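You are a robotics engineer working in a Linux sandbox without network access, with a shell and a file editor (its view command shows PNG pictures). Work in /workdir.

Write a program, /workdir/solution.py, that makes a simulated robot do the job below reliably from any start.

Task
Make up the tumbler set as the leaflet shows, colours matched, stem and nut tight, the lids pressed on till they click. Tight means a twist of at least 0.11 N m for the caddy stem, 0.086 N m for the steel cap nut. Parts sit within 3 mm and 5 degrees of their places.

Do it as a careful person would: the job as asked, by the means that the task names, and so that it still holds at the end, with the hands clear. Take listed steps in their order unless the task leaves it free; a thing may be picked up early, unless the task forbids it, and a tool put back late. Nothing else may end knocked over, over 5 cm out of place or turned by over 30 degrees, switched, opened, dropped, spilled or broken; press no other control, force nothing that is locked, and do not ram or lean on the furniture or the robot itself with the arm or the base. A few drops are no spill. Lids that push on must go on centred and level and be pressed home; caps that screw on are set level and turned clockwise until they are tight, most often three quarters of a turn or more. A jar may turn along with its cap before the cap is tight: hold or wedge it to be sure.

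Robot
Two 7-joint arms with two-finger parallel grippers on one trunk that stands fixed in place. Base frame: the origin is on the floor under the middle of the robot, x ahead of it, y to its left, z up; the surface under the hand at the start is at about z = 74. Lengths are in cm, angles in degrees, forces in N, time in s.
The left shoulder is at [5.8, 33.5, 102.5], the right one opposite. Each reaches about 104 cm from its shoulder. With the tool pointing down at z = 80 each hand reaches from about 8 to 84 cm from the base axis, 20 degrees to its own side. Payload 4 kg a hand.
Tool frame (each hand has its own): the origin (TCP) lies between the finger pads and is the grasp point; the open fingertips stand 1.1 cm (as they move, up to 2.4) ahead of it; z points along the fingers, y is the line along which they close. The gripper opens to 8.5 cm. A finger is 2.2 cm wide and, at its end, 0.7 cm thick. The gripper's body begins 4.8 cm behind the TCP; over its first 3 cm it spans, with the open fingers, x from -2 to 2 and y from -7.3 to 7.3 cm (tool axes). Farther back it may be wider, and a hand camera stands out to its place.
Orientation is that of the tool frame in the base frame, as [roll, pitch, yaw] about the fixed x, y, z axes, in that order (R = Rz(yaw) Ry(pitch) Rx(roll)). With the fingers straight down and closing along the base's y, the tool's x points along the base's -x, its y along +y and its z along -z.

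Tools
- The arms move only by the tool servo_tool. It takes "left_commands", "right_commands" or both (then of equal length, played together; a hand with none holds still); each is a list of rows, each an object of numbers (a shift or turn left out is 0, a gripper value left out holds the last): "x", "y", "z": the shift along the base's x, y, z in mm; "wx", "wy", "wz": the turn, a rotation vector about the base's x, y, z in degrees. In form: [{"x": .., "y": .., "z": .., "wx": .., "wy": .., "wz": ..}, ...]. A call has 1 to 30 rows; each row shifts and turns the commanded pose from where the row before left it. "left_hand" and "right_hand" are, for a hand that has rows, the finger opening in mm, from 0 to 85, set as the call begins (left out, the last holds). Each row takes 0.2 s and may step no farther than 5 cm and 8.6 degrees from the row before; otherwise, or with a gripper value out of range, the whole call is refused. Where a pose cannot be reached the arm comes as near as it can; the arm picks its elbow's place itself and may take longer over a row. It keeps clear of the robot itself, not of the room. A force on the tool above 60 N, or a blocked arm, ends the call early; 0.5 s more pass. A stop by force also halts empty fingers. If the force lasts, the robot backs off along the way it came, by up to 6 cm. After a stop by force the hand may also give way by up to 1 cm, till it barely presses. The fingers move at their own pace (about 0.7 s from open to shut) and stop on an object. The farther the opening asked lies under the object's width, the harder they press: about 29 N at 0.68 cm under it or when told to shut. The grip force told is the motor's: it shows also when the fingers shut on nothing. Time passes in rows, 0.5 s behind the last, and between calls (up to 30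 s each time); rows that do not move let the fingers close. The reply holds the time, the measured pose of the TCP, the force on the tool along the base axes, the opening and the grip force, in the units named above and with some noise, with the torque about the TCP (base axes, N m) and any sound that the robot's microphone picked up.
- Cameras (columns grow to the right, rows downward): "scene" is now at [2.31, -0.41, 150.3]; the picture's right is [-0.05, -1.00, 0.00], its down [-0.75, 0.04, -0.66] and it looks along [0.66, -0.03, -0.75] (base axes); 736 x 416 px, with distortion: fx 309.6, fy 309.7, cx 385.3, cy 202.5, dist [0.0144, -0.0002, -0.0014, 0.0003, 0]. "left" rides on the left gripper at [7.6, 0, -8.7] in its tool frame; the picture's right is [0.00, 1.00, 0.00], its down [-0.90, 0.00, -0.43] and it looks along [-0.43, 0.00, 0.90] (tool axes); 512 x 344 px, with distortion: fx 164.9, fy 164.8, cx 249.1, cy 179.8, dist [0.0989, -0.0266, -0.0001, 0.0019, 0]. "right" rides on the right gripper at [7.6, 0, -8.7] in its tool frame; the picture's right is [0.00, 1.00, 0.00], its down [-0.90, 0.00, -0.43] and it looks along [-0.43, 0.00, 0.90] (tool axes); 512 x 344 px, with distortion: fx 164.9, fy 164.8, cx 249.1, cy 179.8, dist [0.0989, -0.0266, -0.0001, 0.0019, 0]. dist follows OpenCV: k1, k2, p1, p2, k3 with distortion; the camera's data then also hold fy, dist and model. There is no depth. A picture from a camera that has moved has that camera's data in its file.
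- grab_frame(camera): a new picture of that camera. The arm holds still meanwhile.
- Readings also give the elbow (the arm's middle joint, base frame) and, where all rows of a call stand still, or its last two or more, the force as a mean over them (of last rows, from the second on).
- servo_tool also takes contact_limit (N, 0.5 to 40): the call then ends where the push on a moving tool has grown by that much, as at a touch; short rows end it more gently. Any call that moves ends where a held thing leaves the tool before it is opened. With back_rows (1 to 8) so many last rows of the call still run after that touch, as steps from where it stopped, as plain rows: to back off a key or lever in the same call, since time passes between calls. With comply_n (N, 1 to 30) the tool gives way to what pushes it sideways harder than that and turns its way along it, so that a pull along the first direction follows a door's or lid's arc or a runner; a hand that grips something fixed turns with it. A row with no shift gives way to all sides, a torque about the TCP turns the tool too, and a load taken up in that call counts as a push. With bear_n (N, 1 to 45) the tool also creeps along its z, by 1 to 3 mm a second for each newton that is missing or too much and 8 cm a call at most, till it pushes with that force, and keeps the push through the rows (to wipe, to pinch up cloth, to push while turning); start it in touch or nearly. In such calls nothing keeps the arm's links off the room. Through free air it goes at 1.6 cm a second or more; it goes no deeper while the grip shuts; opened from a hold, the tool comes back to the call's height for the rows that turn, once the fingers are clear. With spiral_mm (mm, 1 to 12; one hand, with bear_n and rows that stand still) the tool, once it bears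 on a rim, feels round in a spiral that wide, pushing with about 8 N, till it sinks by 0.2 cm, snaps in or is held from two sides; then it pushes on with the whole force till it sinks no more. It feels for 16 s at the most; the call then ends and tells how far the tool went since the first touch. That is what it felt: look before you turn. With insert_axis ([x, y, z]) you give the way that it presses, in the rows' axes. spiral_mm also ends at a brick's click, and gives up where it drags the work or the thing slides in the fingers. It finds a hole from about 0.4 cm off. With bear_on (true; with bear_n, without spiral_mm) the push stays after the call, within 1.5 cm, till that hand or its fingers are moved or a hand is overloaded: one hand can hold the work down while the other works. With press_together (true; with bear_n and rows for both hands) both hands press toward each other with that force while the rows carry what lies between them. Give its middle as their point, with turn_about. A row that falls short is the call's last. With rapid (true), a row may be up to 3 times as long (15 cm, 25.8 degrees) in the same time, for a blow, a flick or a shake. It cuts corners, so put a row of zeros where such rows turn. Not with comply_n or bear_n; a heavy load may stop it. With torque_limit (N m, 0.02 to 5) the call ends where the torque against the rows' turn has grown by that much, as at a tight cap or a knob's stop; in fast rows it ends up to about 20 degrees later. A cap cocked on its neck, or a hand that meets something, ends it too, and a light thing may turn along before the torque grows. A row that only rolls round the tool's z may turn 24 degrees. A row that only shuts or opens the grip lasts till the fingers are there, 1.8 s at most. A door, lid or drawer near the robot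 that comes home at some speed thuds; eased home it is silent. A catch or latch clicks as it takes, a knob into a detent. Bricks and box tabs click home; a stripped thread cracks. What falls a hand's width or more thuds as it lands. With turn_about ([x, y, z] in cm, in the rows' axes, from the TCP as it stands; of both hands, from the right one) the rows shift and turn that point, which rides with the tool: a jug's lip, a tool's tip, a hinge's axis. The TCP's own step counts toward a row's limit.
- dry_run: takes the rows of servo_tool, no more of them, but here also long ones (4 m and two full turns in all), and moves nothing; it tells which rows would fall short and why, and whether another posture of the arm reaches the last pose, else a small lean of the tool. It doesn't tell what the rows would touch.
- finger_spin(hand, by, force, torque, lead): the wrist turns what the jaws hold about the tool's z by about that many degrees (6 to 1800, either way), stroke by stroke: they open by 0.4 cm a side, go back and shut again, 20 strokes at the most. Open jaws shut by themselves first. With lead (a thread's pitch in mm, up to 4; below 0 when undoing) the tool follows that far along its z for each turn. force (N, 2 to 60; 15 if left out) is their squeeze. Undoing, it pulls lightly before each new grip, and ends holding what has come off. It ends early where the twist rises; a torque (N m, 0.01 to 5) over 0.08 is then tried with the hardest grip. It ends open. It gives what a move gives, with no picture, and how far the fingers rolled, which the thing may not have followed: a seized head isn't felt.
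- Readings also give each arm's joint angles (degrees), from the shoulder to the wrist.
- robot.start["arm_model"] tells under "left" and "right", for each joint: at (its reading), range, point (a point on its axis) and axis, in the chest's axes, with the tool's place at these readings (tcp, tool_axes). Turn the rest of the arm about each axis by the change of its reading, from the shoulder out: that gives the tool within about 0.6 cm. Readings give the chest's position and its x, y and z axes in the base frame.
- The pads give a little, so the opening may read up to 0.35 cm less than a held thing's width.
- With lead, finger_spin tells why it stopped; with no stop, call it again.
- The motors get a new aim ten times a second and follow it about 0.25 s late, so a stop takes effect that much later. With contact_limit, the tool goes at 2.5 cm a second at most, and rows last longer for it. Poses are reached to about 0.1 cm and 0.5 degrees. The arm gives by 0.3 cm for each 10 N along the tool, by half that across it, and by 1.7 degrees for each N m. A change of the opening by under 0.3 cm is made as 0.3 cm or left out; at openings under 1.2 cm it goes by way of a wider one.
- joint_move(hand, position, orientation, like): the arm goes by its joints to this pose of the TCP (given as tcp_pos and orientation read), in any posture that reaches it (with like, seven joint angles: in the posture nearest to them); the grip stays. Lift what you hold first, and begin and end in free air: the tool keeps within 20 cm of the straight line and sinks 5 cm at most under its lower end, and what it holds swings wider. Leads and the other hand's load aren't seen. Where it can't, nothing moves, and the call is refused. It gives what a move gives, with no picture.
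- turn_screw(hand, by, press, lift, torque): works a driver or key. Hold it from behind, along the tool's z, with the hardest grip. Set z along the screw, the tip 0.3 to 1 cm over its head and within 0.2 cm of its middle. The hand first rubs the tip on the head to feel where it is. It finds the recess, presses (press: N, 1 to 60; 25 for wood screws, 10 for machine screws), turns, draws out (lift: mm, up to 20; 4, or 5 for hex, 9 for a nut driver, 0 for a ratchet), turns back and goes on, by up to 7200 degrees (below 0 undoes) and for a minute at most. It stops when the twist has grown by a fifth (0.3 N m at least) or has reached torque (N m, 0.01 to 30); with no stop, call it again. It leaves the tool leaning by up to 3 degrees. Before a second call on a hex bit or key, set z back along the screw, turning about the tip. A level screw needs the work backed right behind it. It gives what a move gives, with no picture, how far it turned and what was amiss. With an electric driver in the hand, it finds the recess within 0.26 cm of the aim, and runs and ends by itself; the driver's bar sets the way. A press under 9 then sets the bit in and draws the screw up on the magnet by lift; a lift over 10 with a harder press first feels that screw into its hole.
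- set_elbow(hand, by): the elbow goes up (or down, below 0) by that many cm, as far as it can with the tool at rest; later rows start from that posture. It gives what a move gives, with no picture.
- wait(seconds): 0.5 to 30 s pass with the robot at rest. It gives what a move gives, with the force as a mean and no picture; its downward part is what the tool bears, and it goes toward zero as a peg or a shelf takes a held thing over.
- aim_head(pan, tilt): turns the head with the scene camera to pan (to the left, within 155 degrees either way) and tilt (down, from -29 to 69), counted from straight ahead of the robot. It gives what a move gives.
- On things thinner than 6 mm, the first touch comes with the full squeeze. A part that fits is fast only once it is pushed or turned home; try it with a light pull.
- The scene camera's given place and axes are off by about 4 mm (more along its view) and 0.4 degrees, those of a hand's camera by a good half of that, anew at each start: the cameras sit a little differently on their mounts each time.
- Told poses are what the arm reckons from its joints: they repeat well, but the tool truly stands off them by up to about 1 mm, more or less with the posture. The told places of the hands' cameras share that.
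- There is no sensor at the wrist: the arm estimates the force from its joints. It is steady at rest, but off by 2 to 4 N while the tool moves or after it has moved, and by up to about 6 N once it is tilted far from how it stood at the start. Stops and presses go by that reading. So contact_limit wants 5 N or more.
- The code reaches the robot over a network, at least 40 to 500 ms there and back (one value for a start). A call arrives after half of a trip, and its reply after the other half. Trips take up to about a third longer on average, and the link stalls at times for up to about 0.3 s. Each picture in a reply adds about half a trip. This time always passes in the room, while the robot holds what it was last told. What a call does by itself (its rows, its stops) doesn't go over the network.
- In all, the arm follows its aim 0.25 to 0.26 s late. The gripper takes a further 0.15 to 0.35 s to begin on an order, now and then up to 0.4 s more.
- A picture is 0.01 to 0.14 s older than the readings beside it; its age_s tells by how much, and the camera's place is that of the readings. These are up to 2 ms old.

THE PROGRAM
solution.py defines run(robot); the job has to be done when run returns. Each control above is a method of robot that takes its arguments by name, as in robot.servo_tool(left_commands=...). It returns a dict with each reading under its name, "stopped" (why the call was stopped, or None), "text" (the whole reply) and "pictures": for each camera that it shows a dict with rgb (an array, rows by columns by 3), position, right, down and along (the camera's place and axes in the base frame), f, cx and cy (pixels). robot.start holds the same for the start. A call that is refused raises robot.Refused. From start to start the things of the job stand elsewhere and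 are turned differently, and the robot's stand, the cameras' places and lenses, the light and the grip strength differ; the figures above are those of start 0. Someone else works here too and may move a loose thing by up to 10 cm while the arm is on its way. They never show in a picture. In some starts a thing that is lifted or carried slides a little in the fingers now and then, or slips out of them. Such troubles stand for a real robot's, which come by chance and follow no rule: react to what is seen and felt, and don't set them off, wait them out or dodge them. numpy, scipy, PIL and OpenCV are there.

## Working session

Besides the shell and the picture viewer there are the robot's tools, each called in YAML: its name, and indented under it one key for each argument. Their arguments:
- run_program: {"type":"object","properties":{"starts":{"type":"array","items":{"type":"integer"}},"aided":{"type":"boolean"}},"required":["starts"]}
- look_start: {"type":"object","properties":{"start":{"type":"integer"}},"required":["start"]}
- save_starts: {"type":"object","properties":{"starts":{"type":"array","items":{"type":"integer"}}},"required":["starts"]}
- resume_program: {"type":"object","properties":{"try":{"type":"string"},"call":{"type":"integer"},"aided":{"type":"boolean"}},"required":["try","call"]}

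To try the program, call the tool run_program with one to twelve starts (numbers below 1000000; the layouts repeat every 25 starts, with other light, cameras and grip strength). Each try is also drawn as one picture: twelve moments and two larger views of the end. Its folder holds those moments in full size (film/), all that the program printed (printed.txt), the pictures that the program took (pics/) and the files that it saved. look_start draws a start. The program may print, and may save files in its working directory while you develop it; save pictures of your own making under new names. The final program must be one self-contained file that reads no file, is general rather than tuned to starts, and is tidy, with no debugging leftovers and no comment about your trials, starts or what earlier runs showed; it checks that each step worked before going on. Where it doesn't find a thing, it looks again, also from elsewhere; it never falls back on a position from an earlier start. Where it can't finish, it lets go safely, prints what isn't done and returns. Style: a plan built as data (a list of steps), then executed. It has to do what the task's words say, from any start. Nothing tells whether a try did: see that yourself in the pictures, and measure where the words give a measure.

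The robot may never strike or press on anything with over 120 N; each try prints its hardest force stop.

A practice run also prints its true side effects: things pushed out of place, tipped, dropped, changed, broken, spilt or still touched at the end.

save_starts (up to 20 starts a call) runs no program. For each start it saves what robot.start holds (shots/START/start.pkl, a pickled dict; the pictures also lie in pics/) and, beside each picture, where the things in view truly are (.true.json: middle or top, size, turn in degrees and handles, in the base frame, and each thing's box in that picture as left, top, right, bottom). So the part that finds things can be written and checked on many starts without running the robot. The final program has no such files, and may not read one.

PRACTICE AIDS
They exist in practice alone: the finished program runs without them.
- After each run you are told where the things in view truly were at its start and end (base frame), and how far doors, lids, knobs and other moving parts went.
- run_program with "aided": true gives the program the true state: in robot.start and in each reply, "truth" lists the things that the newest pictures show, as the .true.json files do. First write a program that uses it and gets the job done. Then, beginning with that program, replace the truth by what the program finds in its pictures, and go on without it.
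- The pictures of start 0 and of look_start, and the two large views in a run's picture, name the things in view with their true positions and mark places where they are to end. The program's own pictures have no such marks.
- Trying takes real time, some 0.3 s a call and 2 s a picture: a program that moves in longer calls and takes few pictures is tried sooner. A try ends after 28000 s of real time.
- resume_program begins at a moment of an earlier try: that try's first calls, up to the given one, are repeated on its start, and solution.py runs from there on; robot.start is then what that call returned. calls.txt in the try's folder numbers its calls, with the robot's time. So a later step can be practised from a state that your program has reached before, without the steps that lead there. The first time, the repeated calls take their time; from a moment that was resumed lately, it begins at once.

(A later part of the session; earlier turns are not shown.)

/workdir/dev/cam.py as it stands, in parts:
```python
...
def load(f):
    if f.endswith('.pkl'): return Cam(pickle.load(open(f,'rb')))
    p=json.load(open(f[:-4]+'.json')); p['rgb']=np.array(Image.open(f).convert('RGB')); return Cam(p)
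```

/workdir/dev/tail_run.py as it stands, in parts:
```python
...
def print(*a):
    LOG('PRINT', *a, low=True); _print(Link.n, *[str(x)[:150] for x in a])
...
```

```bash
cd /workdir; ls runs/060_start71/pics | grep png | sort -n | sed -n 14,50p | tr '\n' ' '; echo; awk '{printf "%s:%s:%s ", $1,$2,substr($4,1,3)}' runs/060_start71/calls.txt | tr ' ' '\n' | sed -n 56,150p | tr '\n' ' '; python - <<'E'
import glob,json,os
for f in sorted(glob.glob('/workdir/runs/060_start71/pics/*_right.json'),key=lambda f:int(os.path.basename(f).split('_')[0]))[8:30]:
    d=json.load(open(f)); print(os.path.basename(f)[:3],d['position'],d['along'])
E
```

```text
056_left.png 060_left.png 065_left.png 072_right.png 081_right.png 087_right.png 094_right.png 099_right.png 104_right.png 114_right.png 118_right.png 125_right.png 131_right.png 137_right.png 142_right.png 149_right.png 154_right.png 165_right.png 174_right.png 181_right.png 186_right.png 194_right.png 198_right.png 207_right.png 209_right.png 211_right.png 219_right.png 227_right.png 230_right.png 232_right.png 240_right.png 246_right.png 248_right.png 250_right.png 258_right.png 267_right.png 269_right.png 
56:111.2:gra 57:113.2:ser 58:115.4:ser 59:117.1:ser 60:118.6:ser 61:120.2:ser 62:121.5:ser 63:121.8:gra 64:124.7:ser 65:130.0:ser 66:131.5:set 67:133.1:ser 68:133.4:gra 69:135.2:ser 70:136.8:ser 71:138.4:ser 72:140.0:ser 73:141.2:ser 74:141.5:gra 75:143.3:ser 76:145.1:ser 77:146.3:ser 78:146.6:gra 79:148.4:ser 80:150.0:ser 81:151.9:ser 82:153.1:ser 83:153.3:gra 84:155.1:ser 85:156.7:ser 86:158.2:ser 87:159.8:ser 88:161.0:ser 89:162.7:ser 90:164.2:ser 91:164.5:gra 92:166.3:ser 93:168.3:ser 94:169.4:ser 95:169.7:gra 96:171.6:ser 97:173.1:ser 98:174.7:ser 99:176.5:ser 100:177.7:ser 101:177.9:gra 102:179.8:ser 103:181.3:ser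 104:183.2:ser 105:184.4:ser 106:184.6:gra 107:186.4:ser 108:188.1:ser 109:189.7:ser 110:191.4:ser 111:192.4:ser 112:192.6:gra 113:194.5:ser 114:196.8:ser 115:198.0:ser 116:198.3:gra 117:200.1:ser 118:201.7:ser 119:203.2:ser 120:204.9:ser 121:205.8:ser 122:206.1:gra 123:208.0:ser 124:209.5:ser 125:211.6:ser 126:212.8:ser 127:213.1:gra 128:214.9:ser 129:216.5:ser 130:218.0:ser 131:219.8:ser 132:220.9:ser 133:225.4:ser 134:226.8:set 135:228.4:ser 136:228.7:gra 137:230.5:ser 138:233.6:ser 139:234.9:ser 140:236.7:ser 141:240.2:ser 142:241.5:ser 143:243.2:ser 144:243.4:gra 145:245.4:ser 146:247.6:ser 147:249.1:ser 148:250.7:ser 149:252.3:ser 150:253.8:ser 072 [65.03, -33.29, 100.43] [0.55, -0.005, -0.8351]
081 [65.22, -33.32, 96.41] [0.5499, 0.0022, -0.8353]
087 [51.19, -0.66, 100.63] [0.4236, 0.352, -0.8346]
094 [51.2, -0.59, 100.57] [0.4266, 0.3482, -0.8348]
099 [51.27, -0.57, 100.66] [0.4143, 0.3493, -0.8405]
104 [51.28, -0.53, 100.66] [0.4141, 0.3498, -0.8404]
114 [51.14, -0.49, 100.7] [0.4218, 0.3437, -0.839]
118 [51.24, -0.51, 100.73] [0.4145, 0.3433, -0.8428]
125 [51.34, -0.48, 100.86] [0.4052, 0.3387, -0.8492]
131 [51.32, -0.11, 100.92] [0.401, 0.3351, -0.8526]
137 [51.07, -0.27, 101.08] [0.3852, 0.3284, -0.8625]
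142 [51.26, -0.29, 100.9] [0.4059, 0.3369, -0.8496]
149 [51.08, -0.12, 101.08] [0.3881, 0.3213, -0.8638]
154 [51.42, -0.11, 100.98] [0.4048, 0.3335, -0.8514]
165 [45.64, -20.03, 98.66] [0.5061, 0.0856, -0.8583]
174 [46.44, -20.04, 101.34] [0.4287, 0.0777, -0.9001]
181 [46.55, -19.98, 97.46] [0.4289, 0.0771, -0.9]
186 [50.78, 2.72, 101.67] [0.4089, 0.1456, -0.9009]
194 [50.64, 2.68, 102.41] [0.4152, 0.1468, -0.8979]
198 [51.13, 1.78, 100.55] [0.3834, 0.1938, -0.903]
207 [55.5, 12.35, 98.94] [0.135, -0.4066, -0.9035]
209 [65.0, 7.61, 98.91] [-0.4056, -0.1345, -0.9042]
```

```bash
cd /workdir && md5sum solution.py dev/solution_final.py && wc -l src/*.py && cat src/30_arm.py
```

```text
e146b771626228e430bc55752736a26b  solution.py
e146b771626228e430bc55752736a26b  dev/solution_final.py
   366 src/10_head.py
   787 src/20_vision.py
   319 src/30_arm.py
   171 src/40_room.py
   192 src/50_bench.py
  1004 src/60_job.py
    56 src/70_plan.py
  2895 total


# ----------------------------------------------------------------------------------------------
# The arms
# ----------------------------------------------------------------------------------------------

UPPER_ARM, FOREARM, WRIST_TO_TCP = 42.08, 31.43, 31.0
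LONGEST_REACH = 72.6
LEAST_WRIST_BEND, WIDEST_WRIST_BEND, WIDEST_WRIST_TWIST = 18.0, 110.0, 125.0
USUAL_SWIVEL = 45.0
OPEN = 8.5


def lean_of(hold):
    """How far the hand leans from the axis of a part that has this pose in the tool frame."""
    return math.degrees(math.atan2(-hold.axis[0], -hold.axis[2]))


@dataclass
class Stance:
    """A tool pose: the camera lies toward `azimuth`, the hand leans that way by `lean`, and sideways by `bank`."""
    pos: np.ndarray
    azimuth: float
    lean: float
    bank: float = 0.0

    @classmethod
    def of(cls, pose):
        jaws, rise = pose.rot[:, 1], pose.rot[2]
        return cls(pose.pos, *np.degrees(np.arctan2([jaws[0], -rise[0], -jaws[2]], [-jaws[1], -rise[2], flat(jaws)])))

    @classmethod
    def aimed(cls, point, ahead, azimuth, lean):
        """The stance that has a point on its axis, so far ahead of the TCP."""
        return cls(point - ahead * cls(point, azimuth, lean).pose.axis, azimuth, lean)

    @classmethod
    def holding(cls, hold, pose, azimuth):
        """The stance that puts a held part's foot on a pose, with its axis as nearly so as level jaws can."""
        stance = cls(pose.pos, azimuth, wrap(lean_of(hold) + pose.tilt_toward(azimuth)))
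        return stance.shifted(-stance.pose.rot @ hold.pos)

    @property
    def pose(self):
        angles = np.radians([self.azimuth, self.lean, self.bank])
        (cos_a, cos_l, cos_b), (sin_a, sin_l, sin_b) = np.cos(angles), np.sin(angles)
        out, side = np.array([cos_a, sin_a, 0.0]), np.array([sin_a, -cos_a, 0.0])
        up, jaws = UP * cos_b + side * sin_b, side * cos_b - UP * sin_b
        return Pose(self.pos, np.array([out * cos_l - up * sin_l, jaws, -out * sin_l - up * cos_l]).T)

    @property
    def values(self):
        return np.r_[self.pos, self.azimuth, self.lean, self.bank]

    def apart(self, other):
        """How unlike another stance it is, as a length."""
        change = self.values - other.values
        return np.linalg.norm(np.r_[change[:3], wrap(change[3:])] * STANCE_METRIC)

    def shifted(self, by):
        return replace(self, pos=self.pos + by)

    def raised(self, by):
        """Moved upward, square to the line on which the jaws close."""
        azimuth, bank = math.radians(self.azimuth), math.radians(self.bank)
        aside = np.array([math.sin(azimuth), -math.cos(azimuth), 0])
        return self.shifted(by * (UP * math.cos(bank) + aside * math.sin(bank)))

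    def line_to(self, other, stride):
        """Stances along the straight way to another, no more than `stride` and 8 degrees apart."""
        start, change = self.values, other.values - self.values
        count = math.ceil(max(np.linalg.norm(change[:3]) / stride, np.linalg.norm(change[3:]) / min(8, 4 * stride), 1))
        return [Stance(row[:3], *row[3:]) for row in np.linspace(start, start + change, count + 1)[1:]]


class Chain:
    """The kinematics of one arm."""

    def __init__(self, start, side):
        model, chest = start["arm_model"][side], np.array(start["chest position"], float)
        self.rest, self.limits = np.array(model["at"], float), np.array(model["range"], float)
        self.points, self.axes = np.array(model["point"]) + chest, unit(np.array(model["axis"], float))
        self.tool = Pose(np.array(model["tcp"]) + chest, np.array(model["tool_axes"], float).T)
        self.shoulder = self.points[1]
        self.outward = 1.0 if side == "left" else -1.0

    def forward(self, joints):
        """The tool's pose and the elbow's place at these joint angles, and how the tool moves with each joint."""
        link, points, axes = Pose(np.zeros(3)), [], []
        for point, axis, rot in zip(self.points, self.axes, turn(self.axes * (joints - self.rest)[:, None])):
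            points.append(link.place(point))
            axes.append(link.rot @ axis)
            link = link @ Pose(point - rot @ point, rot)
        tool = link @ self.tool
        return tool, points[3], np.vstack([np.cross(axes, tool.pos - np.array(points)).T / 100, np.transpose(axes)])

    def follow(self, joints, stances):
        """How many of the stances the arm gets through before a joint nears its end or the elbow strays."""
        lowest, highest = np.minimum(self.limits[:, 0] + 4, joints), np.maximum(self.limits[:, 1] - 4, joints)
        if joints[5] > 0:
            lowest[5] = min(joints[5], LEAST_WRIST_BEND - 6)
        for count, stance in enumerate(stances):
            goal = stance.pose
            for _ in range(5):
                tool, elbow, rates = self.forward(joints)
                miss = np.r_[(goal.pos - tool.pos) / 100, Rotation.from_matrix(goal.rot @ tool.rot.T).as_rotvec()]
                change = np.degrees(rates.T @ np.linalg.solve(rates @ rates.T + 1e-6 * np.eye(6), miss))
                joints = joints + change * min(1.0, 8 / max(abs(change).max(), 1e-9))
                if abs(change).max() < 2:
                    break
            strayed = count > 8 and np.linalg.norm(elbow - self.posture(goal)[0]) > 14
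            if strayed or abs(change).max() > 4 or np.any(joints < lowest - 0.5) or np.any(joints > highest + 0.5):
                return count
        return len(stances)

    def posture(self, pose):
        """Where the elbow and the wrist are at a tool pose, with the elbow swung outward as usual."""
        wrist = pose.pos - WRIST_TO_TCP * pose.axis
        span, line = np.linalg.norm(wrist - self.shoulder), unit(wrist - self.shoulder)
        along = (span ** 2 + UPPER_ARM ** 2 - FOREARM ** 2) / (2 * span)
        across = turn(-line * self.outward * USUAL_SWIVEL) @ unit(UP - line * line[2])
        return self.shoulder + along * line + math.sqrt(max(UPPER_ARM ** 2 - along ** 2, 0)) * across, wrist

    def ease(self, stance):
        """How far a stance lies within the arm's reach and the wrist's bend and twist, in cm; below zero it is out."""
        pose = stance.pose
        elbow, wrist = self.posture(pose)
        forearm, span = unit(wrist - elbow), np.linalg.norm(wrist - self.shoulder)
        bend = angle_between(forearm, pose.axis)
        twist = angle_between(*(line - forearm * (line @ forearm) for line in (self.shoulder - elbow, pose.axis)))
        return min(LONGEST_REACH - span, span - 32, (WIDEST_WRIST_BEND - bend) / 2,
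                   (bend - LEAST_WRIST_BEND) / 2, (WIDEST_WRIST_TWIST - twist) / 2)

    def roll(self, stance):
        """The angle of the last joint at a stance."""
        pose = stance.pose
        elbow, wrist = self.posture(pose)
        hinge = np.cross(wrist - elbow, pose.axis) @ pose.rot
        return math.degrees(math.atan2(-self.outward * hinge[0], -hinge[1]))


@dataclass
class Hand:
    """A gripper at an opening; `load` is the part that it holds, and `hold` that part's pose in the tool frame."""
    chain: Chain
    width: float
    load: Part = None
    hold: Pose = None


class Link:
    """The robot's controls, with its newest readings."""

    def __init__(self, robot):
        self.robot, self.readings = robot, dict(robot.start)

    def call(self, control, **arguments):
        try:
            reply = getattr(self.robot, control)(**arguments)
        except self.robot.Refused as refusal:
            raise Trouble(f"{control} was refused: {refusal}") from None
        self.readings.update(reply)
        return reply

    def picture(self, camera):
        return self.call("grab_frame", camera=camera)["pictures"][camera]


class Arm:
    """One arm with its gripper and camera."""

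    def __init__(self, link, side):
        self.link, self.side = link, side
        self.chain = Chain(link.robot.start, side)
        self.aim = self.pose
        self.seat = self.pose.inverse() @ View(link.robot.start["pictures"][side]).told
        self.mount = self.balance = self.load = self.hold = self.held_width = None
        self.bumps = []

    def read(self, name):
        return np.array(self.link.readings[f"{self.side}_{name}"], float)

    @property
    def pose(self):
        rotation = Rotation.from_euler("xyz", self.read("orientation"), degrees=True)
        return Pose(self.read("tcp_pos"), rotation.as_matrix())

    @property
    def stance(self):
        return Stance.of(self.pose)

    @property
    def width(self):
        return float(self.read("width"))

    @property
    def hand(self):
        return Hand(self.chain, self.width, self.load, self.hold)

    @property
    def flipped(self):
        """Whether the shoulder or the wrist is bent the other way round, where its joints soon come to their ends."""
        return self.read("joint angles")[[1, 5]].min() < 0

    def near_turn(self, stance):
        """The stance, with its azimuth counted the short way round from the present one."""
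        now = Stance.of(self.aim).azimuth
        return replace(stance, azimuth=now + wrap(stance.azimuth - now))

    def servo(self, rows, **options):
        """Send rows to the arm, and notice if what it holds has left the fingers."""
        reply = self.link.call("servo_tool", **{f"{self.side}_commands": rows}, **options)
        if reply["stopped"] or "bear_n" in options:
            self.aim = self.pose
        if self.load and ("left the tool" in reply["text"] or self.width < self.held_width - 0.7):
            part, self.load = self.load, None
            part.pose = self.pose @ self.hold
            part.lose()
            raise Trouble(f"the {part.name} slipped out of the fingers")
        return reply

    def play(self, stances, **options):
        """Send the tool through the stances, one row each; returns the last reply."""
        stances = Stance.of(self.aim).line_to(self.near_turn(stances[0]), 4.0) + stances[1:]
        for first in range(0, len(stances), 30):
            rows = []
            for stance in stances[first:first + 30]:
                goal = stance.pose
                twist = Rotation.from_matrix(goal.rot @ self.aim.rot.T).as_rotvec(degrees=True)
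                values = np.round(np.r_[10 * (goal.pos - self.aim.pos), twist], 4)
                rows.append(dict(zip(("x", "y", "z", "wx", "wy", "wz"), values.tolist())))
                self.aim = goal
            reply = self.servo(rows, **options)
            if reply["stopped"] or np.linalg.norm(self.pose.pos - self.aim.pos) > 1.5:
                self.aim = self.pose
                break
        return reply

    def sweep(self, corners):
        """Go through free air from corner to corner, putting the elbow back in its place whenever it strays.

        If the hand does not get through, it goes back a little; from then on it feels its way near that place.
        """
        stride = 3.5 if not self.load else 1.5 if self.load.studied else 2.5
        stances = [stance for pair in zip(corners, corners[1:])
                   for stance in pair[0].line_to(pair[1], stride) + [pair[1]]]
        while stances:
            self.tidy_elbow()
            count = min(max(self.chain.follow(self.read("joint angles"), stances), 2), len(stances))
            leg, stances = [Stance.of(self.aim)] + stances[:count], stances[count:]
            wary = any(np.linalg.norm(stance.pos - bump.pos) < 12 for stance in leg for bump in self.bumps)
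            stopped = self.play(leg[1:], **({"contact_limit": 14} if wary else {}))["stopped"]
            if stopped or np.linalg.norm(self.pose.pos - leg[-1].pos) > 1.5:
                self.bumps.append(self.stance)
                reached = np.argmin([self.stance.apart(stance) for stance in leg])
                self.play(leg[:max(reached, 1)][:-3:-1], contact_limit=20)
                raise Blocked(f"the {self.side} hand did not get through: {stopped or 'it fell short'}")
        self.tidy_elbow()

    def glide(self, goal, stride=2.0, **options):
        """Move straight to a stance."""
        return self.play(Stance.of(self.aim).line_to(self.near_turn(goal), stride), **options)

    def stay(self, rows, **options):
        """Rows that stand still."""
        return self.servo([{"x": 0.0}] * rows, **options)

    def spin(self, by, **options):
        """Turn the tool about the upright through its TCP; above zero is anticlockwise from above."""
        count = math.ceil(abs(by) / 8)
        for first in range(0, count, 30):
            if self.servo([{"wz": float(by / count)}] * min(30, count - first), **options)["stopped"]:
                break
        self.aim = self.pose

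    def rise(self, by):
        """Go straight up, also after a press, which leaves the arm's own aim lower than the tool."""
        goal = Stance.of(self.aim).raised(by)
        self.glide(goal, 0.8)
        self.aim = self.pose
        if self.aim.pos[2] < goal.pos[2] - 0.3:
            self.glide(goal, 0.8)

    def settle(self, goal, within=0.06):
        """Come to rest on a stance in free air, as exactly as the joints allow."""
        for _ in range(3):
            goal = self.near_turn(goal)
            self.play(Stance.of(self.aim).line_to(goal, 1.5) + [goal] * 3)
            if np.linalg.norm(self.pose.pos - goal.pos) < within:
                return
            self.aim = self.pose
        if np.linalg.norm(self.pose.pos - goal.pos) > 0.5:
            raise Trouble(f"the {self.side} hand does not get to its place")

    def jaws(self, width):
        """Set the opening and wait for the fingers."""
        for _ in range(2):
            if not self.stay(1, **{f"{self.side}_hand": float(np.clip(10 * width, 0, 85))})["stopped"]:
                break

    def swing_to(self, stance, joints):
        """Go by the joints to a stance, in the posture nearest to the given one."""
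        orientation = Rotation.from_matrix(stance.pose.rot).as_euler("xyz", degrees=True)
        self.link.call("joint_move", hand=self.side, position=stance.pos.tolist(), orientation=orientation.tolist(),
                       like=[float(angle) for angle in joints])
        self.aim = self.pose

    def tidy_elbow(self):
        rise = self.chain.posture(self.pose)[0][2] - self.read("elbow")[2]
        if abs(rise) > 3.0:
            self.link.call("set_elbow", hand=self.side, by=float(rise))
            self.aim = self.pose

    def look(self):
        view = View(self.link.picture(self.side), self.mount, balance=self.balance)
        view.hand = (view.told @ self.seat.inverse(), self.width)
        if self.load:
            self.load.pose = view.hand[0] @ self.hold
        return view
```

```bash
cd /workdir; ls; ls dev; cat dev/t_postures.py; cat dev/ed.py
```

```text
__pycache__
dev
pics
runs
shots
solution.py
src
start0
apart.pkl
base0.py
bench_straw.sh
br2.sh
brief.sh
build.sh
cam.py
ck.py
e1.py
e10.py
e11.py
e12.py
e13.py
e14.py
e15.py
e16.py
e17.py
e18.py
e19.py
e2.py
e20.py
e21.py
e22.py
e23.py
e24.py
e3.py
e4.py
e5.py
e6.py
e7.py
e8.py
e9.py
e_cast.py
e_drop.py
e_drop2.py
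e_flip.py
e_giveup.py
e_nut.py
e_slip.py
e_slip2.py
ed.py
endm.py
ex.py
fake.py
kin.py
lg.sh
lib.py
lint.py
m.png
m2.png
m_right2.npy
meas.py
mm.py
mont.py
plan_all.sh
pm.py
show.py
sol_034.py
solution_049.py
solution_final.py
src_034
src_035
src_036
src_038
src_039
src_040
src_043
src_044
src_046
src_047
src_049
src_049pre
src_052
src_058
src_060
src_v1
st.sh
straw_fits.pkl
straw_new.py
t_any.py
t_apart.py
t_apart_data.py
t_bal.py
t_cal.py
t_cal2.py
t_cams.py
t_case.py
t_chart.py
t_ends.py
t_ends2.py
t_ends3.py
t_fallen.py
t_identify.py
t_load.py
t_load2.py
t_load3.py
t_load4.py
t_nut.py
t_nut_data.py
t_plan.py
t_postures.py
t_route.py
t_scene.py
t_seat.py
t_shape.py
t_sight.py
t_slips.py
t_stem.py
t_straw.py
t_straw_data.py
t_straw_one.py
t_straw_show.py
t_straw_take.py
t_study.py
t_study2.py
t_survey.py
tail_exp.py
tail_run.py
truths.py
truths.txt
exec(open('/workdir/dev/lib.py').read())
import os
rows=[]
for d in sorted(glob.glob('/workdir/shots/*'),key=lambda d:int(os.path.basename(d))):
    s=pickle.load(open(d+'/start.pkl','rb'))
    for side in ('left','right'):
        c=Chain(s,side); pose=Pose(np.array(s[side+'_tcp_pos']),Rotation.from_euler('xyz',s[side+'_orientation'],degrees=True).as_matrix())
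        e=np.array(s[side+'_elbow']); u,w=c.posture(pose); line=unit(w-c.shoulder); up=unit(UP-line*line[2]); a=e-c.shoulder; a-=line*(a@line)
        sw=math.degrees(math.atan2(np.cross(up,a)@(-line*c.outward),up@a))
        rows.append((int(os.path.basename(d)),side,round(sw),s[side+'_joint angles'],s[side+'_tcp_pos']))
print(len(rows)//2,'starts')
for side in ('left','right'):
    r=[x for x in rows if x[1]==side]; print(side,np.percentile([x[2] for x in r],[0,2,10,50,90,100]),'flipped',sum(x[3][1]<0 or x[3][5]<0 for x in r))
    for x in sorted(r,key=lambda x:x[2])[:12]: print('  ',x)
    J=np.array([x[3] for x in r if x[3][1]>0]); print(J.min(0),J.max(0))
def sub(f, a, b):
    s=open(f).read(); assert s.count(a)==1, (f, a, s.count(a)); open(f,'w').write(s.replace(a,b))
def between(f, a, b, new):
    s=open(f).read(); i=s.index(a); j=s.index(b,i) if b else len(s); open(f,'w').write(s[:i]+new+s[j:])
H,V,A,R,B,J,P=['/workdir/src/'+n+'.py' for n in ('10_head','20_vision','30_arm','40_room','50_bench','60_job','70_plan')]
```

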